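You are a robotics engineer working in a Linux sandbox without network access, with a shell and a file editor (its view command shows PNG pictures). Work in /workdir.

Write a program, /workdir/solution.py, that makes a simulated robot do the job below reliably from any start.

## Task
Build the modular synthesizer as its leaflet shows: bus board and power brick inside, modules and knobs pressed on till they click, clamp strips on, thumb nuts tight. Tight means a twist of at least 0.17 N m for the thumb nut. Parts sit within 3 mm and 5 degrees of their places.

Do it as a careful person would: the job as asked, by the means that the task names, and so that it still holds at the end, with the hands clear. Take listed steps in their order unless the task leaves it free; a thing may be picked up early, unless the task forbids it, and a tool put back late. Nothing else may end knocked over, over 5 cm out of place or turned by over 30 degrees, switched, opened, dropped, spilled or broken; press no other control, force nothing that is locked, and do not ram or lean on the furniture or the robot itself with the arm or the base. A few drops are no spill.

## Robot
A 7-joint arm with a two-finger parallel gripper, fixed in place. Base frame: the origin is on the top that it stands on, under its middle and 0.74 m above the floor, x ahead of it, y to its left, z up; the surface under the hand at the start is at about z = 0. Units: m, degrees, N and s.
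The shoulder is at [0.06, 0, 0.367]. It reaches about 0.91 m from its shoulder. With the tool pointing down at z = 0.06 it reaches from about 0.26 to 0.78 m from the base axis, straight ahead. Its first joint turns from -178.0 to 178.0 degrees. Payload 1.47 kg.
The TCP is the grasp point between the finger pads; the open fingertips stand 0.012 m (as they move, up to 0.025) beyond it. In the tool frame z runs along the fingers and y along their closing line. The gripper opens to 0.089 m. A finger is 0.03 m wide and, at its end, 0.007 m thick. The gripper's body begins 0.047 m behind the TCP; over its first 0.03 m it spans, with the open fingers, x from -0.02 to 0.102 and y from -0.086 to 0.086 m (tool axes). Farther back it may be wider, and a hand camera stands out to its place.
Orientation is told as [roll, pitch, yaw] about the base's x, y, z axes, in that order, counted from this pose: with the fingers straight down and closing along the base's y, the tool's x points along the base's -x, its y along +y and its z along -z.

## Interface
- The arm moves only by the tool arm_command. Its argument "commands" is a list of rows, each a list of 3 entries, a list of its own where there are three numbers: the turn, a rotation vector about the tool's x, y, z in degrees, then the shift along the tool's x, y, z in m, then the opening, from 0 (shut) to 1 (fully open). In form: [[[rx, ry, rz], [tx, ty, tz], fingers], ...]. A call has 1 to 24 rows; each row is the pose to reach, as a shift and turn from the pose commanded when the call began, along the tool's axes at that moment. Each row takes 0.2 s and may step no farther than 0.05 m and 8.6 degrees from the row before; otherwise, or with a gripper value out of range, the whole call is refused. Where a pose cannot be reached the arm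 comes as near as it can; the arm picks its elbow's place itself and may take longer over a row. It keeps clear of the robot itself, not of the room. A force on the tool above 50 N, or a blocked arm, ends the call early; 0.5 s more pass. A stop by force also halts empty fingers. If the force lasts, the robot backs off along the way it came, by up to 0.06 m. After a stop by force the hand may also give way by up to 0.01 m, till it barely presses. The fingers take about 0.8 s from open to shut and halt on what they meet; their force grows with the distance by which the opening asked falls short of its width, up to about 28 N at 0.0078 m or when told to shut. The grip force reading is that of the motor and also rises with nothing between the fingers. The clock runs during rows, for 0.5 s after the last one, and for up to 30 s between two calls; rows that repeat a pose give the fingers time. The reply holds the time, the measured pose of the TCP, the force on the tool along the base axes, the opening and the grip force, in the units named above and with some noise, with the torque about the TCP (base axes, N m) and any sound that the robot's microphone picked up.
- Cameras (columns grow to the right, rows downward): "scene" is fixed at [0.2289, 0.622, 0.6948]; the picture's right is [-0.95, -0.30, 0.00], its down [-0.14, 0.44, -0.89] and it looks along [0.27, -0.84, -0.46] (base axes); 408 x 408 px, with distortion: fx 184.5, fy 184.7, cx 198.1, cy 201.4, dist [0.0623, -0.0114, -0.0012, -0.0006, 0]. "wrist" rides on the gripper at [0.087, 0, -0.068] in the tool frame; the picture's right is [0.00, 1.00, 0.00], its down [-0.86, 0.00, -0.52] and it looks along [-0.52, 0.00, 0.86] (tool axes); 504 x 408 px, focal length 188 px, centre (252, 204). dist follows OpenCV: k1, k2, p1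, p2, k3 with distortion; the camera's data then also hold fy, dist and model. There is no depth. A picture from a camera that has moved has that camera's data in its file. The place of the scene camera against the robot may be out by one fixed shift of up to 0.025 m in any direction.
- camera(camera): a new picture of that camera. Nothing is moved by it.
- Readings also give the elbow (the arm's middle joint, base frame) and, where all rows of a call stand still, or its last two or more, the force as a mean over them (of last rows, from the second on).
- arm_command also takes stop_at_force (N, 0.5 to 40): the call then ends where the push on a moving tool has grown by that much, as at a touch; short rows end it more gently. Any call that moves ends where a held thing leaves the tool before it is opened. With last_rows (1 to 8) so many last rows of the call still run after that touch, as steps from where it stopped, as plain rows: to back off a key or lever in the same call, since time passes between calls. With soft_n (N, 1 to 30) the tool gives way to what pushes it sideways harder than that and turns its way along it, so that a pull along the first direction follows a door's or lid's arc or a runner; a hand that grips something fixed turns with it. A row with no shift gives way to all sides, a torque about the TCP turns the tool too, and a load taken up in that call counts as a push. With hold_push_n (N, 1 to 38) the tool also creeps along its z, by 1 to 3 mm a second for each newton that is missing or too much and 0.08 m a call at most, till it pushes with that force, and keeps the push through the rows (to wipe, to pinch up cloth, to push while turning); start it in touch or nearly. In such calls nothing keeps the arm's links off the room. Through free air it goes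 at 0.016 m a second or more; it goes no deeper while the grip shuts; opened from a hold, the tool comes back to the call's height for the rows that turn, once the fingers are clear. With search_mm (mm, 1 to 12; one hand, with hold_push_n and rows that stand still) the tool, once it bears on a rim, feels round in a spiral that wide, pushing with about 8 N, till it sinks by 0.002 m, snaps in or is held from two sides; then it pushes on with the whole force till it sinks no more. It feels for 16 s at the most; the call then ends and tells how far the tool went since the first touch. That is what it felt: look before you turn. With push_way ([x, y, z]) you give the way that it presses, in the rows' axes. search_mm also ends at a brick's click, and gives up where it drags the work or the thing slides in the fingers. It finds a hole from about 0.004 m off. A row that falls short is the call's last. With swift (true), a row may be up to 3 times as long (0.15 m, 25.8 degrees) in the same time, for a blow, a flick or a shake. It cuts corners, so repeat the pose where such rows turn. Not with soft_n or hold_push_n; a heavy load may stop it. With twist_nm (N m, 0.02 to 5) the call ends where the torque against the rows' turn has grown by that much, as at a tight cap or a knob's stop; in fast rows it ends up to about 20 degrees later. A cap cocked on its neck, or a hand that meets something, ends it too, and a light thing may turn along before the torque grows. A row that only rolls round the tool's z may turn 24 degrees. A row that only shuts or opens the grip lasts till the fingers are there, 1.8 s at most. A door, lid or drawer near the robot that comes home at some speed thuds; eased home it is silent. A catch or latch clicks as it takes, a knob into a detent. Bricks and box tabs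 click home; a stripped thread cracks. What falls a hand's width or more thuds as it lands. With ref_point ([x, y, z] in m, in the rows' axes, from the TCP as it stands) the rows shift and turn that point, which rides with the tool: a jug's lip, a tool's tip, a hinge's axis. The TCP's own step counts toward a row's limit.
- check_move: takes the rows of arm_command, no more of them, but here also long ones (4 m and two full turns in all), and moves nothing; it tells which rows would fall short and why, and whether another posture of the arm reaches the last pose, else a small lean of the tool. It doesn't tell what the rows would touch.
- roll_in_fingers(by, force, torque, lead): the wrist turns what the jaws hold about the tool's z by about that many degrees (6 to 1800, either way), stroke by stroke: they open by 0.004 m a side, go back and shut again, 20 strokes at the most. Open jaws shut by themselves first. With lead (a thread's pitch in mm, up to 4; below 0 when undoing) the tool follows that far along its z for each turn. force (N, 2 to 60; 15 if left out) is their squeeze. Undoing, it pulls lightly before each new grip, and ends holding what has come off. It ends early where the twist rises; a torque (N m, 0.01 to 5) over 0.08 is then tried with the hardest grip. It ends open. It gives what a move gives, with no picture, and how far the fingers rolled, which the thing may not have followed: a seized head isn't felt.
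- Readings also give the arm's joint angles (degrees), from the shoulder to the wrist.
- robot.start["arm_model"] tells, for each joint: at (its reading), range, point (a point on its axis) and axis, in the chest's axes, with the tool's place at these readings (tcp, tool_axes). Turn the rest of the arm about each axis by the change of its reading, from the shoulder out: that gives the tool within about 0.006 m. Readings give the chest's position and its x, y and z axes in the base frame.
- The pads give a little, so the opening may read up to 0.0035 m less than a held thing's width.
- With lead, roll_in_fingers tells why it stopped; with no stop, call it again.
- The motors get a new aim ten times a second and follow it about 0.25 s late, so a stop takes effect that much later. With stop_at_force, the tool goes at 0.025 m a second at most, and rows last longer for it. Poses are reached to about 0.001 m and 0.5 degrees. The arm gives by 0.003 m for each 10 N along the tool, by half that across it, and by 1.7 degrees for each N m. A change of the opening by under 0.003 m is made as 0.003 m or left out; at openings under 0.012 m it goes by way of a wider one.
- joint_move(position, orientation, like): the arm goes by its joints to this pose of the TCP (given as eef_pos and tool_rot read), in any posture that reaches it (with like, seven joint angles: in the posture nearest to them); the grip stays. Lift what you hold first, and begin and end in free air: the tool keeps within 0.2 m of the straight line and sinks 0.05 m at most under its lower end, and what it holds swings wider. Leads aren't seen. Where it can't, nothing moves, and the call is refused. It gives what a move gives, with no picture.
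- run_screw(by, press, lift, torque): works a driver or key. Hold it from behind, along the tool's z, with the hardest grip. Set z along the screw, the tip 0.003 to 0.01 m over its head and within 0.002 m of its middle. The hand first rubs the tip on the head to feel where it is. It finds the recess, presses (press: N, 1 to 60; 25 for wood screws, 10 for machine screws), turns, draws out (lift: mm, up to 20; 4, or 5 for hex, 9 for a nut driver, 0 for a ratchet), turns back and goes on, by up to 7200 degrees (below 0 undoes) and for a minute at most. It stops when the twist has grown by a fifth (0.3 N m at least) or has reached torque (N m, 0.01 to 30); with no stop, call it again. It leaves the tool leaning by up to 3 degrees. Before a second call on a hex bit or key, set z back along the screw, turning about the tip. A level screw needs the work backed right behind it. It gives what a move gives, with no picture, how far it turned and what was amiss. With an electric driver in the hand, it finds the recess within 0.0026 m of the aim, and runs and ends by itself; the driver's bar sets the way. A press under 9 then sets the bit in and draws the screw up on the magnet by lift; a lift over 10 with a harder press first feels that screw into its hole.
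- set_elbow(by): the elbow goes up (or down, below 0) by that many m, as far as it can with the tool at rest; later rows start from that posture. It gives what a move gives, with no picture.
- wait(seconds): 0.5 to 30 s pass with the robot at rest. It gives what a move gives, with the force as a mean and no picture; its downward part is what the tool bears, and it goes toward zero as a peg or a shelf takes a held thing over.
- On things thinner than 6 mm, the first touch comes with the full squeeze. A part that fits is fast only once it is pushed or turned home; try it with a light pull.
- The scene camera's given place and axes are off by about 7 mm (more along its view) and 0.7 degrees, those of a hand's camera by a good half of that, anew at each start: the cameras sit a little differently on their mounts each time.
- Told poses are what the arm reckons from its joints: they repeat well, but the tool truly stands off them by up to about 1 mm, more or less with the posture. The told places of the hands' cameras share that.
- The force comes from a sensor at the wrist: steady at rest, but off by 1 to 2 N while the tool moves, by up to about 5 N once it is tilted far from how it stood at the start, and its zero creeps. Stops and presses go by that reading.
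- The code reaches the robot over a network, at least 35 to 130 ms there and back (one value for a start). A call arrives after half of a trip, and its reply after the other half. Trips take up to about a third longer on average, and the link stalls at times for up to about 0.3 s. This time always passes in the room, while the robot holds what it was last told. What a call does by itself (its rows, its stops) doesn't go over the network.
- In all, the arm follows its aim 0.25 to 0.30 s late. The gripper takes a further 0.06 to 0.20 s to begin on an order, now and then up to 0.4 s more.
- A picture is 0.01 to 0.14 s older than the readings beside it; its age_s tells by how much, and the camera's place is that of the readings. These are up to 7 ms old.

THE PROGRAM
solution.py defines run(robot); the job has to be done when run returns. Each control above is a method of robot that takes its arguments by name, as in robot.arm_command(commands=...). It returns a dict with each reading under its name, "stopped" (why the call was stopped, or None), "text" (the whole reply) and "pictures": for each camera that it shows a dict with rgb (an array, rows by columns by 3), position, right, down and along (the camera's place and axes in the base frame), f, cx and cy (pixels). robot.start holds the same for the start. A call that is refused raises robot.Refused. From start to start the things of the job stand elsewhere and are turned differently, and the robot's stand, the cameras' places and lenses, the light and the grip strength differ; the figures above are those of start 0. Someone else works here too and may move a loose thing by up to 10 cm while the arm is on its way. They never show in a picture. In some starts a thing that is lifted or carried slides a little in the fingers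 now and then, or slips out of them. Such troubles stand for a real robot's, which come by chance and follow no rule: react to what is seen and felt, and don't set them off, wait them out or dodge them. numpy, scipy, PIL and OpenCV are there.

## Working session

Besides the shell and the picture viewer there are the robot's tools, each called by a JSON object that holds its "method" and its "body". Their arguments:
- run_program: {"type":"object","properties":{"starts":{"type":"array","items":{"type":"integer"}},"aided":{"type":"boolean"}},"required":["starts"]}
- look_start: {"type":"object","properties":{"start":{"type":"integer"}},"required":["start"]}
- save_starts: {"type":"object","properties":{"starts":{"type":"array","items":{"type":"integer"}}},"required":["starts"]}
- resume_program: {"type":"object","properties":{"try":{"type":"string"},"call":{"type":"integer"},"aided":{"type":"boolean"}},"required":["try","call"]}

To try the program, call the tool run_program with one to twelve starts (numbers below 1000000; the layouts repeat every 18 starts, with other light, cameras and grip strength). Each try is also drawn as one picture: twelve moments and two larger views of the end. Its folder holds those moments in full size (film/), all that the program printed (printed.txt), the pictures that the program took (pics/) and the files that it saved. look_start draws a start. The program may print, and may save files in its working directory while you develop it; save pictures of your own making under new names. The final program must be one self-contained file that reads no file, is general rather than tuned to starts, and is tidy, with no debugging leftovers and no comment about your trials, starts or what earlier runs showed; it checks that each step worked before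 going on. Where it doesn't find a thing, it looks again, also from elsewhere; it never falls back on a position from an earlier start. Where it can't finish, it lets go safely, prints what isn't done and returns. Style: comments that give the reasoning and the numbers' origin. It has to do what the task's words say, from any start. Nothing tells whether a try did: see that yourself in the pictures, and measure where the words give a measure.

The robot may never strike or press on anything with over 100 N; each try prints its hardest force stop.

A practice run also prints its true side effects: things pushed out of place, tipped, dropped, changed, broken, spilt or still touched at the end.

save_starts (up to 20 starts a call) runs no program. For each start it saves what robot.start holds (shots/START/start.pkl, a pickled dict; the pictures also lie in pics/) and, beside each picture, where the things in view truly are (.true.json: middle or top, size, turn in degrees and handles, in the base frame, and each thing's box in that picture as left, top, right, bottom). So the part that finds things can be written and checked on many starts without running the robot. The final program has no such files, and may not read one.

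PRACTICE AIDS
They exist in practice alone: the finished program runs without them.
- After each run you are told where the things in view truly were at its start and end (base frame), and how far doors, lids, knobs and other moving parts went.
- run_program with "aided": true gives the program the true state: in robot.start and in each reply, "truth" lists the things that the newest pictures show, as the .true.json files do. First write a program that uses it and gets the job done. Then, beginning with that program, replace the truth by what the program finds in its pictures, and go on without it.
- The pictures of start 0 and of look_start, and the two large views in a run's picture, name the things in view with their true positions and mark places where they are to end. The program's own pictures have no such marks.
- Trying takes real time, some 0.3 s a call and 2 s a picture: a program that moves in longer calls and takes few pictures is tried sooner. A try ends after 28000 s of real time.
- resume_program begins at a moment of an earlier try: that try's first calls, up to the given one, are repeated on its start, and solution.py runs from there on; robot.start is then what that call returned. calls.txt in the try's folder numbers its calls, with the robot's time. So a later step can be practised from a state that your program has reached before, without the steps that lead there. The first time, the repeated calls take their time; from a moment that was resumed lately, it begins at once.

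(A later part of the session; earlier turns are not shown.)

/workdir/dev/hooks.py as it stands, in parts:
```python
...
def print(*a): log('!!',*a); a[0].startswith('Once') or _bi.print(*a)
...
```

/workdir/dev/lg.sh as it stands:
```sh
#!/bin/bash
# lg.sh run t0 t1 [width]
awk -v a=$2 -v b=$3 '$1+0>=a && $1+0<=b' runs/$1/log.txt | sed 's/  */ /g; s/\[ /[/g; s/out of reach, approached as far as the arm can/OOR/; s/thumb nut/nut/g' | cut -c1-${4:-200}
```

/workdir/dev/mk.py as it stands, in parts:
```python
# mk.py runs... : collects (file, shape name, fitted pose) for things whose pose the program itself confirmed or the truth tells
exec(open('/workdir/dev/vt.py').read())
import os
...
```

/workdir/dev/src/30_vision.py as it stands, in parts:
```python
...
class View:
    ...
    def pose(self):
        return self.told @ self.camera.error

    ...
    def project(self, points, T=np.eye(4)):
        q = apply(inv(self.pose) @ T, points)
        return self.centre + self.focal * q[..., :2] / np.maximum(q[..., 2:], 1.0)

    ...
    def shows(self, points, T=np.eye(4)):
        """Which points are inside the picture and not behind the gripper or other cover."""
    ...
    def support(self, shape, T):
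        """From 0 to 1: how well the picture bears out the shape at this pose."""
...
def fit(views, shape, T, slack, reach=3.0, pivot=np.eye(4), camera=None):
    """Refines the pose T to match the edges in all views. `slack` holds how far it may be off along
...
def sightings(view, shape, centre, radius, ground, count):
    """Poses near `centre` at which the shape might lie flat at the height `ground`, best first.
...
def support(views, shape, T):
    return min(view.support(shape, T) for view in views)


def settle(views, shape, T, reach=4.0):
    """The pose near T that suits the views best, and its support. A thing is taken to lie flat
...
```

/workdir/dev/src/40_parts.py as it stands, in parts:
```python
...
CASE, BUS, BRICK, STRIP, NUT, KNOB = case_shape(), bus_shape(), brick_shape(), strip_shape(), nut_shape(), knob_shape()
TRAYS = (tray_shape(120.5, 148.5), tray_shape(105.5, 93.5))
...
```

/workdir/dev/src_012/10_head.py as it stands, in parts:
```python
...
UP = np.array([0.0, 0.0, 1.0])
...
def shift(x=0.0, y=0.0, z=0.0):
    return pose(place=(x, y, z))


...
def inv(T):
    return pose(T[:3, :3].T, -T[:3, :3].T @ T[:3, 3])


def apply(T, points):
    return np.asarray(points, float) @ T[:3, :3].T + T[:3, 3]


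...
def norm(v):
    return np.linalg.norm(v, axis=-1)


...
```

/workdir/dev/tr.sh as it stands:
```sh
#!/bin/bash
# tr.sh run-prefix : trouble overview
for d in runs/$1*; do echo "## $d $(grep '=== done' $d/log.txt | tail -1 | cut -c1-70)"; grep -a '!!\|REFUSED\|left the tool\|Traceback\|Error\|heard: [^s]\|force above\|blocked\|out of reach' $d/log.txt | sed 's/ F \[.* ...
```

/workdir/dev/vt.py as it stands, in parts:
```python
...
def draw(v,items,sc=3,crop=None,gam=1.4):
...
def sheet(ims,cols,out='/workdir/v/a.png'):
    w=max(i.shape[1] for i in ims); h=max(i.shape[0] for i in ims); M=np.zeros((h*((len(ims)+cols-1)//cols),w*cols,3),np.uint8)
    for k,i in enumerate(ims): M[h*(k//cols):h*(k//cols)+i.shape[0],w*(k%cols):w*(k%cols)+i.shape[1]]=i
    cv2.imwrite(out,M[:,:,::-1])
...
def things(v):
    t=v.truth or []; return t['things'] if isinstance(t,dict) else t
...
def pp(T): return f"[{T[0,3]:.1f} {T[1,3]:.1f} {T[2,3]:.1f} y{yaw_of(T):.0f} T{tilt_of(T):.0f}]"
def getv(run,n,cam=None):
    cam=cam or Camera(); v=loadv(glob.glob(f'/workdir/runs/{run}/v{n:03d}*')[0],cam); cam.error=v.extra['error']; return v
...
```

{"method": "run_program", "body": {"starts": [42,43,45,47,49,51,52,53,36,37], "aided": true}}

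```text
start 42: the program ran to its end; ended at 1414 s after 402 calls; force stops 0; side effects: none; picture: runs/015_start42/film.png
truly, at the start (base frame, m): synthesizer case middle [0.47, -0.155, 0.034], turned 136.0 degrees; bus board middle [0.655, 0.01, 0.025], turned 143.0 degrees; power brick middle [0.74, -0.219, 0.013], turned -159.0 degrees; clamp strip middle [0.621, -0.034, 0.022], turned 143.0 degrees; clamp strip middle [0.593, -0.071, 0.022], turned 143.0 degrees; red oscillator module middle [0.776, -0.28, 0.026], turned 135.0 degrees; blue filter module middle [0.676, -0.38, 0.026], turned 135.0 degrees; yellow envelope module middle [0.622, -0.327, 0.026], turned 135.0 degrees; white mixer module middle [0.83, -0.334, 0.026], turned 135.0 degrees; green delay module middle [0.73, -0.434, 0.026], turned 135.0 degrees; thumb nut middle [0.309, -0.033, 0.011], turned 135.0 degrees; thumb nut middle [0.274, 0.002, 0.011], turned 135.0 degrees; thumb nut middle [0.238, 0.038, 0.011], turned 135.0 degrees; thumb nut middle [0.203, 0.073, 0.011], turned 135.0 degrees; encoder knob middle [0.387, 0.045, 0.013], turned 135.0 degrees; encoder knob middle [0.351, 0.08, 0.013], turned 135.0 degrees
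truly, at the end (base frame, m): synthesizer case middle [0.467, -0.157, 0.034], turned 136.0 degrees; bus board middle [0.45, -0.176, 0.019], turned 136.0 degrees; power brick middle [0.485, -0.138, 0.017], turned -44.0 degrees; clamp strip middle [0.507, -0.115, 0.053], turned 137.0 degrees; clamp strip middle [0.427, -0.199, 0.053], turned 136.0 degrees; red oscillator module middle [0.526, -0.213, 0.05], turned 136.0 degrees; blue filter module middle [0.496, -0.185, 0.05], turned 136.0 degrees; yellow envelope module middle [0.467, -0.157, 0.05], turned 136.0 degrees; white mixer module middle [0.408, -0.101, 0.05], turned 136.0 degrees; green delay module middle [0.437, -0.129, 0.05], turned 136.0 degrees; thumb nut middle [0.515, -0.283, 0.064], turned 120.0 degrees; thumb nut middle [0.419, -0.031, 0.064], turned 91.0 degrees; thumb nut middle [0.339, -0.115, 0.064], turned 146.0 degrees; thumb nut middle [0.595, -0.199, 0.064], turned 147.0 degrees; encoder knob middle [0.503, -0.237, 0.06], turned 46.0 degrees; encoder knob middle [0.49, -0.133, 0.06], turned 167.0 degrees
The synthesizer is built.

start 43: the program ran to its end; ended at 1459 s after 433 calls; force stops 0; side effects: none; picture: runs/015_start43/film.png
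truly, at the start (base frame, m): synthesizer case middle [0.22, -0.35, 0.034], turned 90.0 degrees; bus board middle [0.464, -0.37, 0.025], turned 87.0 degrees; power brick middle [0.35, -0.571, 0.013], turned 90.0 degrees; clamp strip middle [0.409, -0.368, 0.022], turned 87.0 degrees; clamp strip middle [0.362, -0.366, 0.022], turned 87.0 degrees; red oscillator module middle [0.351, -0.647, 0.026], turned 90.0 degrees; blue filter module middle [0.209, -0.647, 0.026], turned 90.0 degrees; yellow envelope module middle [0.209, -0.571, 0.026], turned 90.0 degrees; white mixer module middle [0.351, -0.723, 0.026], turned 90.0 degrees; green delay module middle [0.209, -0.723, 0.026], turned 90.0 degrees; thumb nut middle [0.195, -0.142, 0.011], turned 90.0 degrees; thumb nut middle [0.195, -0.092, 0.011], turned 90.0 degrees; thumb nut middle [0.195, -0.042, 0.011], turned 90.0 degrees; thumb nut middle [0.195, 0.008, 0.011], turned 90.0 degrees; encoder knob middle [0.305, -0.142, 0.013], turned 90.0 degrees; encoder knob middle [0.305, -0.092, 0.013], turned 90.0 degrees
truly, at the end (base frame, m): synthesizer case middle [0.214, -0.344, 0.034], turned 91.0 degrees; bus board middle [0.188, -0.345, 0.019], turned 91.0 degrees; power brick middle [0.241, -0.344, 0.017], turned 91.0 degrees; clamp strip middle [0.156, -0.346, 0.054], turned 91.0 degrees; clamp strip middle [0.273, -0.344, 0.053], turned 91.0 degrees; red oscillator module middle [0.215, -0.426, 0.05], turned 91.0 degrees; blue filter module middle [0.215, -0.385, 0.05], turned 91.0 degrees; yellow envelope module middle [0.214, -0.344, 0.05], turned 91.0 degrees; white mixer module middle [0.213, -0.263, 0.05], turned 91.0 degrees; green delay module middle [0.214, -0.303, 0.05], turned 91.0 degrees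; thumb nut middle [0.158, -0.467, 0.065], turned -59.0 degrees; thumb nut middle [0.27, -0.221, 0.064], turned 18.0 degrees; thumb nut middle [0.154, -0.223, 0.065], turned -29.0 degrees; thumb nut middle [0.274, -0.465, 0.064], turned 28.0 degrees; encoder knob middle [0.248, -0.425, 0.06], turned -179.0 degrees; encoder knob middle [0.182, -0.385, 0.06], turned 107.0 degrees
The synthesizer is built.

start 45: the program ran to its end; ended at 1412 s after 409 calls; force stops 0; side effects: none; picture: runs/015_start45/film.png
truly, at the start (base frame, m): synthesizer case middle [0.474, -0.155, 0.034], turned 137.0 degrees; bus board middle [0.631, 0.02, 0.025], turned 141.0 degrees; power brick middle [0.7, -0.222, 0.013], turned -140.0 degrees; clamp strip middle [0.597, -0.023, 0.022], turned 141.0 degrees; clamp strip middle [0.568, -0.06, 0.022], turned 141.0 degrees; red oscillator module middle [0.776, -0.28, 0.026], turned 135.0 degrees; blue filter module middle [0.676, -0.38, 0.026], turned 135.0 degrees; yellow envelope module middle [0.622, -0.327, 0.026], turned 135.0 degrees; white mixer module middle [0.83, -0.334, 0.026], turned 135.0 degrees; green delay module middle [0.73, -0.434, 0.026], turned 135.0 degrees; thumb nut middle [0.309, -0.033, 0.011], turned 135.0 degrees; thumb nut middle [0.274, 0.002, 0.011], turned 135.0 degrees; thumb nut middle [0.238, 0.038, 0.011], turned 135.0 degrees; thumb nut middle [0.203, 0.073, 0.011], turned 135.0 degrees; encoder knob middle [0.387, 0.045, 0.013], turned 135.0 degrees; encoder knob middle [0.351, 0.08, 0.013], turned 135.0 degrees
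truly, at the end (base frame, m): synthesizer case middle [0.474, -0.155, 0.034], turned 137.0 degrees; bus board middle [0.457, -0.175, 0.019], turned 137.0 degrees; power brick middle [0.492, -0.136, 0.017], turned -43.0 degrees; clamp strip middle [0.435, -0.198, 0.053], turned 137.0 degrees; clamp strip middle [0.514, -0.114, 0.053], turned 137.0 degrees; red oscillator module middle [0.534, -0.211, 0.05], turned 137.0 degrees; blue filter module middle [0.504, -0.183, 0.05], turned 137.0 degrees; yellow envelope module middle [0.474, -0.155, 0.05], turned 137.0 degrees; white mixer module middle [0.414, -0.1, 0.05], turned 137.0 degrees; green delay module middle [0.444, -0.128, 0.05], turned 137.0 degrees; thumb nut middle [0.524, -0.281, 0.064], turned 123.0 degrees; thumb nut middle [0.424, -0.03, 0.064], turned 95.0 degrees; thumb nut middle [0.345, -0.115, 0.064], turned 163.0 degrees; thumb nut middle [0.603, -0.196, 0.064], turned 148.0 degrees; encoder knob middle [0.511, -0.235, 0.06], turned 47.0 degrees; encoder knob middle [0.497, -0.131, 0.06], turned 168.0 degrees
The synthesizer is built.

start 47: the program ran to its end; ended at 1374 s after 402 calls; force stops 0; side effects: none; picture: runs/015_start47/film.png
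truly, at the start (base frame, m): synthesizer case middle [0.467, -0.15, 0.034], turned 136.0 degrees; bus board middle [0.611, -0.005, 0.025], turned 135.0 degrees; power brick middle [0.741, -0.209, 0.013], turned -138.0 degrees; clamp strip middle [0.572, -0.044, 0.022], turned 135.0 degrees; clamp strip middle [0.539, -0.077, 0.022], turned 135.0 degrees; red oscillator module middle [0.776, -0.28, 0.026], turned 135.0 degrees; blue filter module middle [0.676, -0.38, 0.026], turned 135.0 degrees; yellow envelope module middle [0.622, -0.327, 0.026], turned 135.0 degrees; white mixer module middle [0.83, -0.334, 0.026], turned 135.0 degrees; green delay module middle [0.73, -0.434, 0.026], turned 135.0 degrees; thumb nut middle [0.309, -0.033, 0.011], turned 135.0 degrees; thumb nut middle [0.274, 0.002, 0.011], turned 135.0 degrees; thumb nut middle [0.238, 0.038, 0.011], turned 135.0 degrees; thumb nut middle [0.203, 0.073, 0.011], turned 135.0 degrees; encoder knob middle [0.387, 0.045, 0.013], turned 135.0 degrees; encoder knob middle [0.351, 0.08, 0.013], turned 135.0 degrees
truly, at the end (base frame, m): synthesizer case middle [0.466, -0.151, 0.034], turned 136.0 degrees; bus board middle [0.449, -0.169, 0.019], turned 136.0 degrees; power brick middle [0.485, -0.132, 0.017], turned -44.0 degrees; clamp strip middle [0.426, -0.192, 0.053], turned 136.0 degrees; clamp strip middle [0.506, -0.108, 0.053], turned 137.0 degrees; red oscillator module middle [0.525, -0.207, 0.05], turned 136.0 degrees; blue filter module middle [0.496, -0.179, 0.05], turned 136.0 degrees; yellow envelope module middle [0.466, -0.151, 0.05], turned 136.0 degrees; white mixer module middle [0.407, -0.094, 0.05], turned 136.0 degrees; green delay module middle [0.437, -0.123,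 0.05], turned 136.0 degrees; thumb nut middle [0.514, -0.277, 0.064], turned 122.0 degrees; thumb nut middle [0.418, -0.025, 0.064], turned 92.0 degrees; thumb nut middle [0.338, -0.108, 0.064], turned 146.0 degrees; thumb nut middle [0.595, -0.193, 0.064], turned 149.0 degrees; encoder knob middle [0.502, -0.231, 0.06], turned 43.0 degrees; encoder knob middle [0.489, -0.127, 0.06], turned 167.0 degrees
The synthesizer is built.

start 49: the program ran to its end; ended at 1441 s after 409 calls; force stops 0; side effects: none; picture: runs/015_start49/film.png
truly, at the start (base frame, m): synthesizer case middle [0.474, -0.163, 0.034], turned 135.0 degrees; bus board middle [0.678, 0.009, 0.015], turned -47.0 degrees; power brick middle [0.737, -0.225, 0.013], turned 62.0 degrees; clamp strip middle [0.6, -0.049, 0.022], turned 133.0 degrees; clamp strip middle [0.566, -0.081, 0.022], turned 133.0 degrees; red oscillator module middle [0.776, -0.28, 0.026], turned 135.0 degrees; blue filter module middle [0.676, -0.38, 0.026], turned 135.0 degrees; yellow envelope module middle [0.622, -0.327, 0.026], turned 135.0 degrees; white mixer module middle [0.83, -0.334, 0.026], turned 135.0 degrees; green delay module middle [0.73, -0.434, 0.026], turned 135.0 degrees; thumb nut middle [0.296, -0.039, 0.011], turned 128.0 degrees; thumb nut middle [0.265, 0.0, 0.011], turned 128.0 degrees; thumb nut middle [0.235, 0.04, 0.011], turned 128.0 degrees; thumb nut middle [0.204, 0.079, 0.011], turned 128.0 degrees; encoder knob middle [0.383, 0.028, 0.013], turned 128.0 degrees; encoder knob middle [0.352, 0.068, 0.013], turned 128.0 degrees
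truly, at the end (base frame, m): synthesizer case middle [0.473, -0.163, 0.034], turned 136.0 degrees; bus board middle [0.455, -0.181, 0.019], turned -45.0 degrees; power brick middle [0.491, -0.145, 0.017], turned 135.0 degrees; clamp strip middle [0.514, -0.122, 0.053], turned 136.0 degrees; clamp strip middle [0.433, -0.205, 0.053], turned 136.0 degrees; red oscillator module middle [0.531, -0.22, 0.05], turned 136.0 degrees; blue filter module middle [0.502, -0.192, 0.05], turned 136.0 degrees; yellow envelope module middle [0.473, -0.163, 0.05], turned 135.0 degrees; white mixer module middle [0.415, -0.106, 0.05], turned 136.0 degrees; green delay module middle [0.444, -0.135, 0.05], turned 135.0 degrees; thumb nut middle [0.601, -0.207, 0.064], turned 126.0 degrees; thumb nut middle [0.52, -0.29, 0.064], turned 45.0 degrees; thumb nut middle [0.426, -0.037, 0.064], turned -49.0 degrees; thumb nut middle [0.345, -0.12, 0.064], turned 103.0 degrees; encoder knob middle [0.554, -0.197, 0.06], turned -143.0 degrees; encoder knob middle [0.496, -0.14, 0.06], turned 159.0 degrees
The synthesizer is built.

start 51: the program ran to its end; ended at 1357 s after 775 calls; force stops 0; side effects: none; picture: runs/015_start51/film.png
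truly, at the start (base frame, m): synthesizer case middle [0.474, -0.163, 0.034], turned 135.0 degrees; bus board middle [0.741, -0.105, 0.016], turned -41.0 degrees; power brick middle [0.699, -0.23, 0.013], turned -171.0 degrees; clamp strip middle [0.613, -0.052, 0.022], turned 139.0 degrees; clamp strip middle [0.582, -0.088, 0.022], turned 139.0 degrees; red oscillator module middle [0.776, -0.28, 0.026], turned 135.0 degrees; blue filter module middle [0.676, -0.38, 0.026], turned 135.0 degrees; yellow envelope module middle [0.605, -0.332, 0.026], turned 132.0 degrees; white mixer module middle [0.83, -0.334, 0.026], turned 135.0 degrees; green delay module middle [0.73, -0.434, 0.026], turned 135.0 degrees; thumb nut middle [0.299, -0.043, 0.011], turned 133.0 degrees; thumb nut middle [0.265, -0.007, 0.011], turned 133.0 degrees; thumb nut middle [0.231, 0.03, 0.011], turned 133.0 degrees; encoder knob middle [0.38, 0.031, 0.013], turned 133.0 degrees; encoder knob middle [0.346, 0.068, 0.013], turned 133.0 degrees; encoder knob middle [0.306, 0.031, 0.013], turned 133.0 degrees
truly, at the end (base frame, m): synthesizer case middle [0.474, -0.163, 0.034], turned 135.0 degrees; bus board middle [0.456, -0.182, 0.019], turned -45.0 degrees; power brick middle [0.492, -0.145, 0.017], turned -45.0 degrees; clamp strip middle [0.613, -0.052, 0.022], turned 139.0 degrees; clamp strip middle [0.582, -0.088, 0.022], turned 139.0 degrees; red oscillator module middle [0.532, -0.22, 0.05], turned 135.0 degrees; blue filter module middle [0.503, -0.191, 0.05], turned 135.0 degrees; yellow envelope module middle [0.578, -0.28, 0.028], turned 135.0 degrees; white mixer module middle [0.83, -0.334, 0.026], turned 135.0 degrees; green delay module middle [0.73, -0.434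, 0.026], turned 135.0 degrees; thumb nut middle [0.299, -0.043, 0.011], turned 133.0 degrees; thumb nut middle [0.265, -0.007, 0.011], turned 133.0 degrees; thumb nut middle [0.231, 0.03, 0.011], turned 133.0 degrees; thumb nut middle [0.197, 0.067, 0.011], turned 133.0 degrees; encoder knob middle [0.306, 0.031, 0.013], turned 133.0 degrees; encoder knob middle [0.34, -0.006, 0.013], turned 133.0 degrees
Stopped: the yellow module could not be fitted.
Not fitted: yellow module, green module, white module, clamp strip, clamp strip, thumb nut, thumb nut, thumb nut, thumb nut, knob, knob, knob, knob, knob, knob, knob

start 52: the program ran to its end; ended at 1399 s after 407 calls; force stops 0; side effects: none; picture: runs/015_start52/film.png
truly, at the start (base frame, m): synthesizer case middle [0.474, -0.163, 0.034], turned 135.0 degrees; bus board middle [0.632, 0.019, 0.025], turned 131.0 degrees; power brick middle [0.722, -0.227, 0.013], turned 135.0 degrees; clamp strip middle [0.591, -0.017, 0.022], turned 131.0 degrees; clamp strip middle [0.555, -0.048, 0.022], turned 131.0 degrees; red oscillator module middle [0.776, -0.28, 0.026], turned 135.0 degrees; blue filter module middle [0.676, -0.38, 0.026], turned 135.0 degrees; yellow envelope module middle [0.622, -0.327, 0.026], turned 135.0 degrees; white mixer module middle [0.83, -0.334, 0.026], turned 135.0 degrees; green delay module middle [0.73, -0.434, 0.026], turned 135.0 degrees; thumb nut middle [0.309, -0.033, 0.011], turned 135.0 degrees; thumb nut middle [0.274, 0.002, 0.011], turned 135.0 degrees; thumb nut middle [0.238, 0.038, 0.011], turned 135.0 degrees; thumb nut middle [0.203, 0.073, 0.011], turned 135.0 degrees; encoder knob middle [0.387, 0.045, 0.013], turned 135.0 degrees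; encoder knob middle [0.351, 0.08, 0.013], turned 135.0 degrees
truly, at the end (base frame, m): synthesizer case middle [0.472, -0.164, 0.034], turned 135.0 degrees; bus board middle [0.454, -0.182, 0.019], turned 135.0 degrees; power brick middle [0.491, -0.145, 0.017], turned 135.0 degrees; clamp strip middle [0.432, -0.205, 0.053], turned 135.0 degrees; clamp strip middle [0.515, -0.123, 0.053], turned 135.0 degrees; red oscillator module middle [0.53, -0.222, 0.05], turned 135.0 degrees; blue filter module middle [0.501, -0.193, 0.05], turned 135.0 degrees; yellow envelope module middle [0.472, -0.164, 0.05], turned 134.0 degrees; white mixer module middle [0.415, -0.106, 0.05], turned 135.0 degrees; green delay module middle [0.443, -0.135, 0.05], turned 135.0 degrees; thumb nut middle [0.345, -0.118, 0.064], turned 118.0 degrees; thumb nut middle [0.517, -0.291, 0.064], turned 81.0 degrees; thumb nut middle [0.599, -0.21, 0.064], turned -171.0 degrees; thumb nut middle [0.428, -0.036, 0.064], turned 103.0 degrees; encoder knob middle [0.506, -0.245, 0.06], turned 41.0 degrees; encoder knob middle [0.496, -0.141, 0.06], turned 165.0 degrees
The synthesizer is built.

start 53: the program ran to its end; ended at 1356 s after 397 calls; force stops 0; side effects: none; picture: runs/015_start53/film.png
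truly, at the start (base frame, m): synthesizer case middle [0.474, -0.163, 0.034], turned 135.0 degrees; bus board middle [0.634, 0.018, 0.025], turned 135.0 degrees; power brick middle [0.748, -0.196, 0.013], turned 82.0 degrees; clamp strip middle [0.595, -0.021, 0.022], turned 135.0 degrees; clamp strip middle [0.562, -0.054, 0.022], turned 135.0 degrees; red oscillator module middle [0.776, -0.28, 0.026], turned 135.0 degrees; blue filter module middle [0.676, -0.38, 0.026], turned 135.0 degrees; yellow envelope module middle [0.622, -0.327, 0.026], turned 135.0 degrees; white mixer module middle [0.83, -0.334, 0.026], turned 135.0 degrees; green delay module middle [0.73, -0.434, 0.026], turned 135.0 degrees; thumb nut middle [0.309, -0.033, 0.011], turned 135.0 degrees; thumb nut middle [0.274, 0.002, 0.011], turned 135.0 degrees; thumb nut middle [0.238, 0.038, 0.011], turned 135.0 degrees; thumb nut middle [0.203, 0.073, 0.011], turned 135.0 degrees; encoder knob middle [0.387, 0.045, 0.013], turned 135.0 degrees; encoder knob middle [0.351, 0.08, 0.013], turned 135.0 degrees
truly, at the end (base frame, m): synthesizer case middle [0.474, -0.163, 0.034], turned 135.0 degrees; bus board middle [0.455, -0.181, 0.019], turned 135.0 degrees; power brick middle [0.492, -0.144, 0.017], turned 135.0 degrees; clamp strip middle [0.433, -0.204, 0.053], turned 135.0 degrees; clamp strip middle [0.515, -0.122, 0.053], turned 135.0 degrees; red oscillator module middle [0.531, -0.22, 0.05], turned 135.0 degrees; blue filter module middle [0.502, -0.192, 0.05], turned 135.0 degrees; yellow envelope module middle [0.474, -0.163, 0.05], turned 135.0 degrees; white mixer module middle [0.416, -0.105, 0.05], turned 135.0 degrees; green delay module middle [0.445, -0.134, 0.05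], turned 135.0 degrees; thumb nut middle [0.518, -0.29, 0.064], turned 123.0 degrees; thumb nut middle [0.429, -0.035, 0.064], turned 88.0 degrees; thumb nut middle [0.346, -0.117, 0.064], turned 161.0 degrees; thumb nut middle [0.601, -0.208, 0.064], turned 147.0 degrees; encoder knob middle [0.554, -0.197, 0.06], turned -133.0 degrees; encoder knob middle [0.479, -0.215, 0.06], turned 164.0 degrees
The synthesizer is built.

start 36: the program ran to its end; ended at 3095 s after 1118 calls; force stops 0; side effects: synth nut3 on the floor; picture: runs/015_start36/film.png
truly, at the start (base frame, m): synthesizer case middle [0.474, -0.163, 0.034], turned 135.0 degrees; bus board middle [0.68, 0.005, 0.016], turned -38.0 degrees; power brick middle [0.711, -0.249, 0.013], turned -166.0 degrees; clamp strip middle [0.608, -0.056, 0.022], turned 142.0 degrees; clamp strip middle [0.579, -0.093, 0.022], turned 142.0 degrees; red oscillator module middle [0.776, -0.28, 0.026], turned 135.0 degrees; blue filter module middle [0.676, -0.38, 0.026], turned 135.0 degrees; yellow envelope module middle [0.622, -0.327, 0.026], turned 135.0 degrees; white mixer module middle [0.83, -0.334, 0.026], turned 135.0 degrees; green delay module middle [0.73, -0.434, 0.026], turned 135.0 degrees; thumb nut middle [0.309, -0.033, 0.011], turned 135.0 degrees; thumb nut middle [0.274, 0.002, 0.011], turned 135.0 degrees; thumb nut middle [0.238, 0.038, 0.011], turned 135.0 degrees; thumb nut middle [0.203, 0.073, 0.011], turned 135.0 degrees; encoder knob middle [0.387, 0.045, 0.013], turned 135.0 degrees; encoder knob middle [0.351, 0.08, 0.013], turned 135.0 degrees
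truly, at the end (base frame, m): synthesizer case middle [0.472, -0.163, 0.034], turned 135.0 degrees; bus board middle [0.454, -0.181, 0.019], turned -45.0 degrees; clamp strip middle [0.513, -0.122, 0.054], turned 135.0 degrees; clamp strip middle [0.431, -0.204, 0.053], turned 135.0 degrees; red oscillator module middle [0.53, -0.22, 0.05], turned 135.0 degrees; blue filter module middle [0.501, -0.191, 0.05], turned 135.0 degrees; yellow envelope module middle [0.472, -0.163, 0.05], turned 135.0 degrees; white mixer module middle [0.414, -0.105, 0.05], turned 135.0 degrees; green delay module middle [0.443, -0.134, 0.05], turned 135.0 degrees; thumb nut middle [0.345, -0.117, 0.064], turned 70.0 degrees; thumb nut middle [0.517, -0.29, 0.064], turned 102.0 degrees; thumb nut middle [0.427, -0.035, 0.065], turned -12.0 degrees; encoder knob middle [0.384, 0.048, 0.013], turned 135.0 degrees; encoder knob middle [0.349, 0.084, 0.013], turned 135.0 degrees; encoder knob middle [0.31, 0.045, 0.013], turned 135.0 degrees; encoder knob middle [0.314, 0.119, 0.013], turned 135.0 degrees
Stopped: the thumb nut could not be fitted.
Not fitted: thumb nut, knob, knob, knob, knob, knob, knob, knob

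start 37: the program ran to its end; ended at 1415 s after 403 calls; force stops 0; side effects: none; picture: runs/015_start37/film.png
truly, at the start (base frame, m): synthesizer case middle [0.474, -0.163, 0.034], turned 135.0 degrees; bus board middle [0.724, -0.042, 0.02], turned 118.0 degrees; power brick middle [0.722, -0.227, 0.013], turned 135.0 degrees; clamp strip middle [0.621, -0.034, 0.022], turned 134.0 degrees; clamp strip middle [0.588, -0.066, 0.022], turned 134.0 degrees; red oscillator module middle [0.776, -0.28, 0.026], turned 135.0 degrees; blue filter module middle [0.676, -0.38, 0.026], turned 135.0 degrees; yellow envelope module middle [0.622, -0.327, 0.026], turned 135.0 degrees; white mixer module middle [0.83, -0.334, 0.026], turned 135.0 degrees; green delay module middle [0.73, -0.434, 0.026], turned 135.0 degrees; thumb nut middle [0.301, -0.031, 0.011], turned 135.0 degrees; thumb nut middle [0.266, 0.005, 0.011], turned 135.0 degrees; thumb nut middle [0.231, 0.041, 0.011], turned 135.0 degrees; thumb nut middle [0.196, 0.076, 0.011], turned 135.0 degrees; encoder knob middle [0.379, 0.046, 0.013], turned 135.0 degrees; encoder knob middle [0.344, 0.082, 0.013], turned 135.0 degrees
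truly, at the end (base frame, m): synthesizer case middle [0.472, -0.162, 0.034], turned 135.0 degrees; bus board middle [0.454, -0.18, 0.019], turned 135.0 degrees; power brick middle [0.491, -0.143, 0.017], turned 135.0 degrees; clamp strip middle [0.431, -0.203, 0.053], turned 135.0 degrees; clamp strip middle [0.514, -0.121, 0.053], turned 135.0 degrees; red oscillator module middle [0.53, -0.219, 0.05], turned 135.0 degrees; blue filter module middle [0.501, -0.191, 0.05], turned 135.0 degrees; yellow envelope module middle [0.472, -0.162, 0.05], turned 135.0 degrees; white mixer module middle [0.414, -0.104, 0.05], turned 135.0 degrees; green delay module middle [0.443, -0.133, 0.05], turned 135.0 degrees; thumb nut middle [0.517, -0.289, 0.064], turned 115.0 degrees; thumb nut middle [0.427, -0.034, 0.064], turned 93.0 degrees; thumb nut middle [0.345, -0.116, 0.064], turned 170.0 degrees; thumb nut middle [0.599, -0.207, 0.064], turned 126.0 degrees; encoder knob middle [0.506, -0.243, 0.06], turned 31.0 degrees; encoder knob middle [0.495, -0.138, 0.06], turned 165.0 degrees
The synthesizer is built.
```

```bash
cd /workdir; dev/tr.sh 015 9
```

```text
## runs/015_start36  973.3 === done thumb nut [122.  58.  58.] real 1352 cpu 42
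 140.8 !! the blue module is not where it was.
 349.0 !! the thumb nut is not where it was.
 571.2 !! the thumb nut is not seen in its seat.
 776.3 !! the thumb nut is not where it was.
 997.7 #285 arm_2 [-130.4 -67.4 125.7 y-135.1 T18.1] heard: thud, thud
1003.1 !! the thumb nut is not seen in its seat.
1196.2 !! no thumb nut is to be found.
     x13
3084.9 !! Stopped: the thumb nut could not be fitted.
## runs/015_start37 1409.0 === done knob [81. 33. 52.] real 2177 cpu 39
1414.5 !! The synthesizer is built.
## runs/015_start42 1408.9 === done knob [81. 33. 52.] real 2172 cpu 36
 249.3 !! the white module is not where it was.
1282.3 #340 arm_18 [276.3 -73.9 113.2 y-91.3 T10.0] out of reach, approached as far as the arm can: row 16 (row 16: the 
1414.4 !! The synthesizer is built.
## runs/015_start43 1453.7 === done knob [81. 33. 52.] real 2144 cpu 49
 89.2 #42 arm_15 [0.8 -26.4 118.7 y-89.9] stopped in row 15: the held thing left the tool
 90.6 !! the power brick slipped out of the fingers.
 310.4 #159 arm_15 [-51.2 -102.5 115.9 y178.4 T0.4] stopped in row 7: the held thing left the tool
 311.9 !! the clamp strip slipped out of the fingers.
 958.7 !! the thumb nut is not where it was.
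1459.3 !! The synthesizer is built.
## runs/015_start45 1406.2 === done knob [81. 33. 52.] real 2138 cpu 36
 713.2 #219 arm_13 [297.8 22.5 68.9 y132.7 T9.9] out of reach, approached as far as the arm can: row 12 (row 12: the arm
1274.7 #345 arm_18 [279.0 -69.8 111.8 y-91.8 T9.4] out of reach, approached as far as the arm can: row 16 (row 16: the a
1411.8 !! The synthesizer is built.
## runs/015_start47 1367.3 === done knob [81. 33. 52.] real 2075 cpu 38
1254.7 #342 arm_18 [272.7 -68.1 111.1 y-90.6 T10.1] F [1.4, 2.2, 0.1] w 30.1 [-18 -8 50 171 63 9 -76] stops so far: 1 | 
1254.7 !! the hand did not get over the knob.
1256.6 #343 arm_10 [278.3 -58.4 114.0 y-78.0 T5.6] F [0.6, 1.1, 0.0] w 30.1 [-21 -12 50 172 48 16 -76] stops so far: 2 |
1374.3 !! The synthesizer is built.
## runs/015_start49 1433.3 === done knob [81. 33. 52.] real 2137 cpu 40
 77.1 !! the power brick is not where it was.
 353.6 !! the thumb nut is not where it was.
1440.6 !! The synthesizer is built.
## runs/015_start51  173.8 === done blue module [-41.   0.  28.] real 217 cpu 14
 186.4 #94 arm_14 [-118.9 1.5 139.3 y88.6] stopped in row 8: the held thing left the tool
 187.9 !! the yellow module slipped out of the fingers.
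 260.3 !! there is no way to take the yellow module.
 274.2 !! the yellow module is not where it was.
 389.4 !! no yellow module is to be found.
 493.7 !! the yellow module is not where it was.
 603.7 !! no yellow module is to be found.
     x2
 751.0 !! there is no way to take the yellow module.
## runs/015_start52 1391.1 === done knob [81. 33. 52.] real 2063 cpu 40
 338.7 !! the thumb nut is not where it was.
 541.8 !! a pose is out of reach.
 917.5 #244 arm_12 [300.5 26.6 68.1 y134.3 T10.3] out of reach, approached as far as the arm can: row 11 (row 11: the ar
1281.4 #346 arm_18 [287.1 -64.5 111.1 y-89.5 T10.4] F [0.5, 1.2, 1.1] w 30.0 [-17 -7 48 171 64 9 -76] stops so far: 1 | 
1281.4 !! the hand did not get over the knob.
1399.0 !! The synthesizer is built.
## runs/015_start53 1350.7 === done knob [81. 33. 52.] real 2010 cpu 38
1087.5 !! the knob is not where it was.
1356.0 !! The synthesizer is built.
```

```bash
cd /workdir; dev/lg.sh 015_start36 973 1004 215; echo; dev/lg.sh 015_start36 555 572 215; echo; grep -a '#342\|#343\|#344' runs/015_start47/log.txt | sed 's/  */ /g' | cut -c1-330; grep -a '#340 ' runs/015_start42/log.txt | sed 's/  */ /g' | cut -c1-330;  grep -a '#244 ' runs/015_start52/log.txt | sed 's/  */ /g' | cut -c1-330
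```

```text
 973.3 #272 arm_2 [125.6 58.1 121.2 y158.1 T1.0] F [0.1, -0.2, 0.0] w 32.1 [13 -4 -36 163 -9 19 52] 
 973.3 #273 v81 tighten
 973.3 case True 0.77 [472.2 -164.2 0.8 y134.4 T0.3]
 973.3 sits nut True 0.79 [-0.3 -0.2 -0.1 y-0.0]
 973.3 === done nut [122. 58. 58.] real 1352 cpu 42
 973.3 === install nut [-122. -58. 58.] real 1352 cpu 42
 976.2 #274 arm_10 [401.2 0.1 90.2 y162.5 T15.2] F [0.0, -0.2, 0.3] w 32.1 [42 -7 -1 174 8 27 96] 
 976.2 #275 v82 locate
 976.2 confirm thu True 75 [0.2, 0.86] [358.6 27.4 1.0 y-104.4 T0.3] moved [4. 0.]
 976.2 take thu tool on part [2.6 -0.0 31.8 y-0.0 T18.0] open 34 tool [204.0 74.3 31.8 y30.0 T18.0]
 981.0 #276 arm_19 [355.0 16.2 63.3 y-104.1 T18.3] F [0.0, -0.2, 0.2] w 34.9 [49 4 -20 172 3 23 -4] 
 981.0 #277 v83 take
 981.0 confirm thu True 82 [0.25, 0.73] [358.3 31.9 1.0 y-104.4 T0.3] moved [4.6 0. ]
 984.2 #278 arm_10 [357.5 29.9 33.0 y-104.2 T18.2] F [-0.3, -0.1, 0.9] w 34.9 [46 14 -11 172 20 13 -16] 
 985.5 #279 arm_2 [357.4 29.6 33.5 y-104.2 T18.1] F [0.4, -0.2, 3.7] w 23.7 [46 14 -12 172 20 13 -15] 
 991.1 #280 arm_24 [-103.6 -74.0 119.1 y-133.3 T17.8] F [0.0, -0.1, -0.3] w 23.7 [5 51 -30 81 18 70 -29] 
 992.1 #281 arm_2 [-123.2 -59.8 118.4 y-134.8 T18.2] F [-0.1, -0.1, -0.4] w 23.7 [1 54 -30 76 18 73 -29] 
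 992.1 #282 v84 aim_at
 992.1 load nut [0.4, 0.58] [-0.22 0.49 -0.83] [-0.02 0.18 0.1 ]
 992.1 case True 0.71 [474.7 -161.9 0.2 y134.7]
 995.5 #283 arm_12 [-123.1 -60.2 95.4 y-135.1 T18.1] F [-0.4, 0.0, 0.7] w 23.7 [1 56 -29 76 19 71 -29] stopped in row 12: TOUCH
 995.5 lowered True off [-0.07 0.23 0.48]
 996.7 #284 arm_2 [-123.1 -60.2 95.4 y-135.1 T18.1] F [0.0, 0.1, 0.3] w 28.8 [1 56 -29 76 19 71 -29] 
 997.7 #285 arm_2 [-130.4 -67.4 125.7 y-135.1 T18.1] F [0.1, 0.0, 0.3] w 28.8 [0 56 -29 72 18 75 -28] heard: thud, thud
 997.7 #286 v85 bring nut tilt 90 [-102.7 -722.4 -722.5 y96.3]
 997.7 case True 0.67 [473.8 -161.4 -0.3 y134.5]
1000.2 #287 arm_8 [-75.4 -35.5 147.7 y-155.5] F [0.0, -0.2, 0.2] w 28.8 [12 31 -35 114 25 43 -17] 
1000.2 #288 v86 sits nut tilt 90 [-38.8 -1241.1 -722.9 y-82.5]
1000.2 case True 0.76 [472.3 -162.4 0.3 y134.5]
1003.1 #289 arm_10 [-88.1 -1.8 136.6 y-109.7 T15.1] F [0.1, -0.3, 0.2] w 28.8 [-4 23 -19 128 28 16 -71] 
1003.1 #290 v87 sits nut tilt 90 [-20.4 -1400.5 -722.6 y86.5]
1003.1 case True 0.82 [472.3 -162.3 0.3 y134.6]
1003.1 sits nut False 0.05 [-2.8 -0.7 -0.1 y-0.0]
1003.1 !! Once more: the nut is not seen in its seat.

 555.3 #209 arm_1 [312.0 29.6 32.5 y165.6 T9.9] F [-0.2, 0.3, -0.1] w 34.9 [3 17 18 166 98 5 -18] 
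 556.7 #210 arm_2 [312.0 29.7 32.5 y165.6 T9.9] F [-0.2, 0.3, -0.1] w 23.7 [3 17 18 166 98 5 -18] 
 560.0 #211 arm_13 [120.7 -57.3 120.1 y179.7 T10.1] F [-0.1, 0.3, -0.4] w 23.7 [3 11 -10 141 14 36 26] 
 560.0 #212 v63 aim_at
 560.0 load nut [0.43, 0.64] [-0.22 -0.04 -0.93] [0. -0. -0.]
 560.0 case True 0.74 [473.4 -164.1 -0.0 y134.2]
 563.2 #213 arm_12 [120.3 -58.7 96.1 y179.7 T10.1] F [-0.2, 0.2, 0.4] w 23.7 [2 16 -9 141 16 32 24] stopped in row 11: TOUCH
 563.2 lowered True off [0.86 0.21 0.92]
 564.4 #214 arm_2 [120.0 -57.7 96.2 y179.7 T10.1] F [0.1, 0.3, 0.2] w 28.8 [2 16 -9 141 16 32 24] 
 565.4 #215 arm_2 [115.3 -58.2 128.3 y179.7 T10.1] F [0.0, 0.3, -0.3] w 28.8 [3 10 -11 141 13 38 26] 
 565.4 #216 v64 bring nut tilt 52 [112.8 -55.0 69.0 y47.8]
 565.4 case True 0.74 [473.5 -163.8 -0.2 y134.2]
 567.9 #217 arm_8 [160.2 -23.6 147.8 y-139.5] F [0.2, -0.1, -0.2] w 28.8 [3 -7 -10 160 -2 27 1] 
 567.9 #218 v65 sits nut tilt 52 [112.8 -54.6 69.0 y47.8]
 567.9 case True 0.8 [473.3 -164.2 -0.2 y134.1]
 571.2 #219 arm_12 [139.8 5.7 136.3 y-93.6 T15.2] F [0.0, -0.1, -0.1] w 28.8 [6 -7 -21 172 -3 0 -52] 
 571.2 #220 v66 sits nut tilt 52 [112.8 -54.6 69.5 y47.9]
 571.2 case True 0.78 [473.4 -164.2 -0.1 y134.3]
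 571.2 sits nut False 0.29 [-3.8 -1.1 -0.2 y0.0]
 571.2 !! Once more: the nut is not seen in its seat.

1254.7 #342 arm_18 [272.7 -68.1 111.1 y-90.6 T10.1] F [1.4, 2.2, 0.1] w 30.1 [-18 -8 50 171 63 9 -76] stops so far: 1 | stopped in row 17: the arm was blocked (arm near the robot's body)
1256.6 #343 arm_10 [278.3 -58.4 114.0 y-78.0 T5.6] F [0.6, 1.1, 0.0] w 30.1 [-21 -12 50 172 48 16 -76] stops so far: 2 | stopped in row 7: the arm was blocked (arm near the robot's body)
1256.6 #344 v95 locate
1282.3 #340 arm_18 [276.3 -73.9 113.2 y-91.3 T10.0] F [-0.6, -0.6, -0.9] w 29.9 [-98 32 90 168 -78 24 22] out of reach, approached as far as the arm can: row 16 (row 16: the arm would meet the robot's body; short by 0.032 m and 0.0 degrees)
 917.5 #244 arm_12 [300.5 26.6 68.1 y134.3 T10.3] F [-0.3, 0.7, 0.4] w 34.8 [ 102 -8 -125 181 -46 -4 114] out of reach, approached as far as the arm can: row 11 (row 11: the arm would meet the robot's body; short by 0.005 m and 0.0 degrees)
```

```bash
cd /workdir; for s in 36 37 42 43 45 47 49 51 52 53; do grep -a ' survey [a-z]' runs/015_start$s/log.txt | grep -av '#' | head -1 | grep -ao 'tra[0-9.]*\[[^]]*\]' | tr '\n' ' '; echo; done; grep -ah 'search=' runs/015_*/log.txt | sed 's/.*\] //' | sed 's/[0-9.]\+/N/g' | sort | uniq -c | sort -rn | cut -c1-250; grep -a -m1 -A3 'search_mm' runs/015_start37/calls.txt | cut -c1-300; cat > /tmp/a.py <<'E'
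exec(open('/workdir/dev/vt.py').read())
ims=[]
for n in (7,8,9):
    v=getv('015_start36',n); c=apply(v.extra['case'],(290,-50,10))
    if v.tag=='survey' and norm(c[:2]-v.pose[:2,3])<220:
        r=[(S,T,s) for S in TRAYS for T,s in [settle([v],S,T) for T in sightings(v,S,c,110,0,2)]]
        for S,T,s in r: print(n,TRAYS.index(S),pp(inv(v.extra['case'])@T),s,v.shows(S.samples[:,0],T).mean())
        ims.append(draw(v,[max(r,key=lambda x:x[2])[:2]],2))
sheet(ims,1)
E
python3 /tmp/a.py
```

```text
tra0.97[-295.9 -61.7 -0.0 y0.0] tra0.98[282.0 -27.2 0.0 y0.0] 
tra0.82[-297.4 -61.8 -0.2 y-0.0] tra0.98[289.2 -25.6 0.1 y-0.5] 
tra0.96[-306.2 -53.5 0.0 y-1.1] tra0.95[274.9 -30.6 0.2 y-1.2] 
tra0.96[-295.2 -59.7 0.5 y0.0] tra0.98[285.9 -31.4 -0.5 y0.2] 
tra0.95[-302.8 -46.2 -0.1 y-1.7] tra0.98[275.8 -32.3 0.2 y-1.6] 
tra0.98[-310.2 -52.7 -0.1 y-0.8] tra0.93[269.4 -28.2 0.1 y-1.2] 
tra0.97[-296.0 -60.5 0.1 y-0.1] tra0.98[278.9 -23.3 -0.0 y-7.1] 
tra0.98[278.7 -18.6 -0.0 y-2.3] 
tra0.97[-296.1 -61.0 -0.2 y-0.0] tra0.97[283.6 -28.1 0.2 y-0.1] 
tra0.86[-298.3 -59.4 0.2 y0.0] tra0.93[283.1 -29.1 0.0 y-0.1] 
     40 | stopped in row N: it sank and bears again, or is held from two sides
      2 the tool went since the first touch: [-N, -N, -N]
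      1 the tool went since the first touch: [-N, N, N]
      1 the tool went since the first touch: [-N, N, -N]
      1 the tool went since the first touch: [-N, -N, N]
9 0 [295.8 26.7 -2.8 y0 T0] 0.4086726899692093 1.0
9 0 [296.4 -81.3 -0.0 y-0 T0] 0.38194164916395823 1.0
9 1 [282.0 -27.2 3.1 y0 T0] 0.9766237613351922 1.0
9 1 [337.9 -27.1 1.7 y0 T0] 0.34720715322332124 1.0
```

View /workdir/v/a.png

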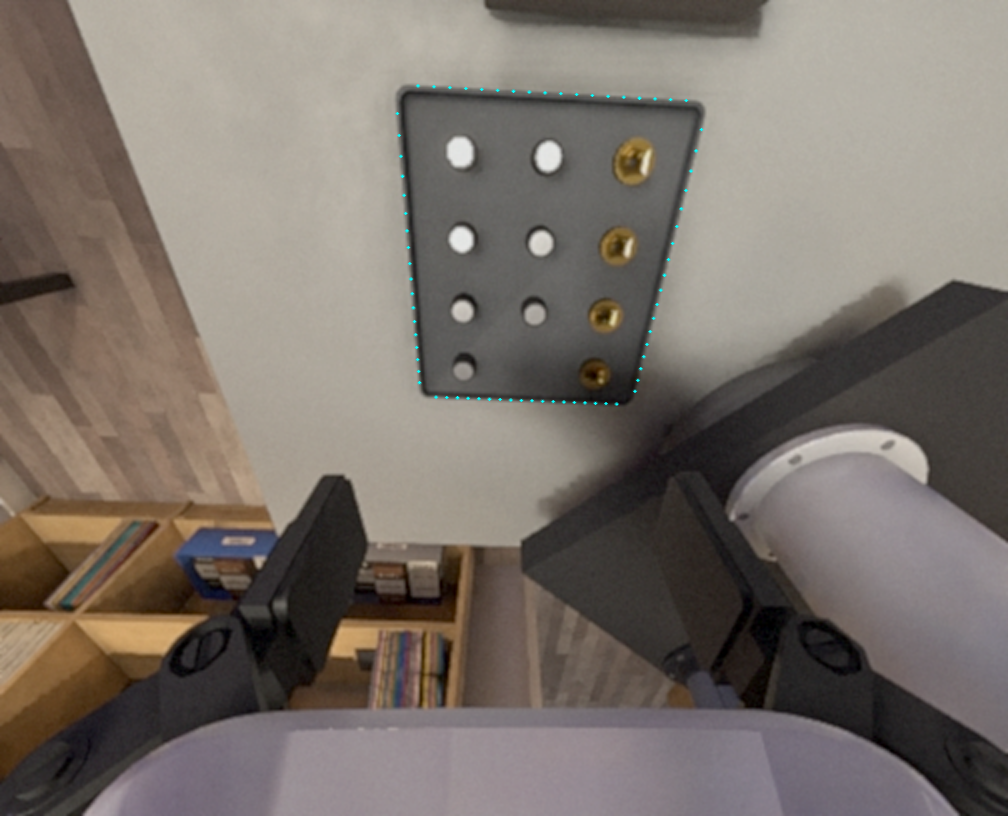

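```bash
cd /workdir; awk '$1+0<990' runs/015_start36/log.txt | grep -a 'survey [a-z]\|note\|confirm thu\|take thu\|!!\|lowered\|search' | awk '$1+0>335' | sed 's/  */ /g' | cut -c1-190 | head -50; grep -a '#209\|#208' runs/015_start36/calls.txt | cut -c1-100; head -3 runs/015_start36/calls.txt
```

```text
 345.1 confirm thu True 9 [0.71, 0.56] [210.9 24.4 9.9 y-135.8 T21.3] moved [ 9.9 21.3]
 345.1 take thu tool on part [0.0 -0.0 28.4 y-0.0] open 34 tool [307.2 -39.8 37.1 y12.9 T21.3]
 349.0 confirm thu True 53 [0.14, 0.78] [210.7 29.3 -0.7 y-121.5] moved [11.6 21.3]
 349.0 !! Once more: the thumb nut is not where it was.
 354.5 confirm thu True 9 [0.88, 0.68] [259.4 28.4 5.6 y-134.4] moved [4.3 0. ]
 354.5 take thu tool on part [-1.4 0.0 30.6 y-0.0 T10.0] open 34 tool [271.8 2.7 36.9 y-30.0 T10.0]
 364.6 confirm thu True 55 [0.69, 0.7] [259.2 27.9 4.4 y-164.4] moved [1.3 0. ]
 377.7 lowered True off [-0.64 0.83 -1.14]
 547.7 confirm thu True 9 [0.75, 0.82] [310.1 31.2 -0.3 y-134.3] moved [1.9 0. ]
 547.7 take thu tool on part [1.4 -0.0 30.6 y-0.0 T10.0] open 34 tool [237.5 36.3 30.6 y-60.0 T10.0]
 551.3 confirm thu True 61 [0.22, 0.78] [313.0 29.2 -0.3 y165.7] moved [3.5 0. ]
 563.2 lowered True off [0.86 0.21 0.92]
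 571.2 !! Once more: the thumb nut is not seen in its seat.
 574.5 confirm thu False [0.09] [121.6 -58.8 64.3 y179.7] moved [0. 0.]
 574.5 note thu0.71[209.0 28.9 2.8 y-134.3] thu0.69[113.2 -56.2 51.6 y-136.8 T25.2]
 582.2 confirm thu True 67 [0.7, 0.83] [118.3 -55.7 63.4 y-118.1 T50.4] moved [12.9 45.2]
 582.2 take thu tool on part [0.0 -0.0 28.4 y-0.0] open 34 tool [442.4 -59.1 81.5 y130.6 T50.4]
 589.8 #227 v69 take thumb nut tilt 52 [112.7 -55.1 69.1 y47.7]
 589.8 confirm thu True 68 [0.79, 0.64] [117.7 -56.6 64.8 y-3.0 T52.4] moved [1.7 2.5]
 609.7 lowered True off [-0.29 -0.25 0.99]
 771.0 confirm thu True 9 [0.74, 0.64] [357.9 26.4 10.4 y-134.5 T0.5] moved [6.3 0. ]
 771.0 take thu tool on part [2.6 -0.0 31.8 y-0.0 T18.0] open 34 tool [205.9 73.8 39.4 y30.0 T18.0]
 776.3 confirm thu True 74 [0.3, 0.76] [358.8 31.4 2.9 y-104.5 T0.5] moved [9. 0.]
 776.3 !! Once more: the thumb nut is not where it was.
 779.4 confirm thu True 67 [0.65, 0.73] [207.7 24.7 8.9 y-134.5 T0.5] moved [6. 0.]
 779.4 take thu tool on part [0.0 -0.0 28.4 y-0.0] open 34 tool [310.2 -33.4 35.7 y-15.0]
 784.4 confirm thu True 76 [0.74, 0.63] [207.7 24.8 9.1 y-149.5 T0.5] moved [0.2 0. ]
 794.7 lowered True off [ 0.01 -0.23 2.88]
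 808.1 #262 arm_4 hold_p=8 search=4 [120.6 58.7 83.8 y179.7 T0.7] F [1.0, -0.4, 0.6] w 23.9 [ 21 10 -37 160 28 14 3] the tool went since the first touch: [0.0007, -0.0012, -0.0119] | stopped
 976.2 confirm thu True 75 [0.2, 0.86] [358.6 27.4 1.0 y-104.4 T0.3] moved [4. 0.]
 976.2 take thu tool on part [2.6 -0.0 31.8 y-0.0 T18.0] open 34 tool [204.0 74.3 31.8 y30.0 T18.0]
 981.0 confirm thu True 82 [0.25, 0.73] [358.3 31.9 1.0 y-104.4 T0.3] moved [4.6 0. ]
1 3.9 s joint_move
2 4.0 s camera
3 8.8 s arm_command
```

```bash
cd /workdir; grep -a ' survey [a-z]' runs/015_start36/log.txt | grep -av '#' | head -3 | grep -ao '^ *[0-9.]* \|tra[0-9.]*\[[^]]*\]' | tr '\n' ' '; grep -a -m2 'calibrated' runs/015_start36/log.txt;  cat > /tmp/a.py <<'E'
exec(open('/workdir/dev/vt.py').read())
ims=[]
for n in (53,54,61,62,74,75,82,83):
    v=getv('015_start36',n); tr=[x for x in things(v) if x['name']=='thumb nut' and x['centre'][2]<0.02]
    P=[shift(*np.array(x['centre'])*1000)@shift(z=-7) for x in tr]; T=min(P,key=lambda T:norm(v.project(T[:3,3])-(252,170)))
    F=fit([v],NUT,T,(3,3,.01,.01,.01,.01),3); print(n,v.tag,pp(T),(F-T)[:3,3],round(v.support(NUT,T),2),round(v.support(NUT,F),2),v.pose[:3,3])
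    c=v.project(T[:3,3]+7*UP); im=cv2.resize(cv2.getRectSubPix(v.image.astype(np.uint8),(70,70),tuple(map(float,c))),None,fx=4,fy=4,interpolation=cv2.INTER_CUBIC)
    ims+=[draw(v,[(NUT,T)],4,(280,280),1.0)]
sheet(ims,4)
E
python3 /tmp/a.py
```

```text
  42.3  tra0.97[-295.9 -61.7 -0.0 y0.0] tra0.98[282.0 -27.2 0.0 y0.0]  149.3  tra0.88[-298.8 -60.9 -0.6 y-0.0] tra0.72[-265.9 -112.1 -0.6 y-89.9] 1069.8  tra0.74[-82.6 183.3 -0.7 y-90.5] tra0.98[284.1 -30.0 -0.5 y-0.5]   21.5 calibrated [-0.57  3.4  -0.78] [ 0.06 -0.48  0.58] [474.3 -162.6 -0.1 y134.5]
53 locate [309.0 -33.0 4.0 y0 T0] [ 0.91 -0.9   0.  ] 0.41 0.74 [322.08  -4.29 162.81]
54 take [309.0 -33.0 4.0 y0 T0] [-0.44 -1.02 -0.  ] 0.4 0.81 [378.53 -56.4  147.2 ]
61 locate [203.0 73.0 4.0 y0 T0] [ 0.47 -0.11 -0.  ] 0.81 0.81 [294.19  19.68 152.94]
62 take [238.0 38.0 4.0 y0 T0] [ 0.04 -0.47 -0.  ] 0.76 0.79 [288.46 -50.85 115.53]
74 locate [203.0 73.0 4.0 y0 T0] [-0.2  -0.29 -0.  ] 0.7 0.75 [240.65  58.74 159.13]
75 take [203.0 73.0 4.0 y0 T0] [ 0.46 -0.89 -0.  ] 0.59 0.78 [302.61 129.79 109.69]
82 locate [203.0 73.0 4.0 y0 T0] [-0.09 -0.51 -0.  ] 0.67 0.82 [246.22  55.66 156.01]
83 take [203.0 73.0 4.0 y0 T0] [-0.03 -0.68  0.  ] 0.64 0.77 [299.91 129.57 102.69]
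```

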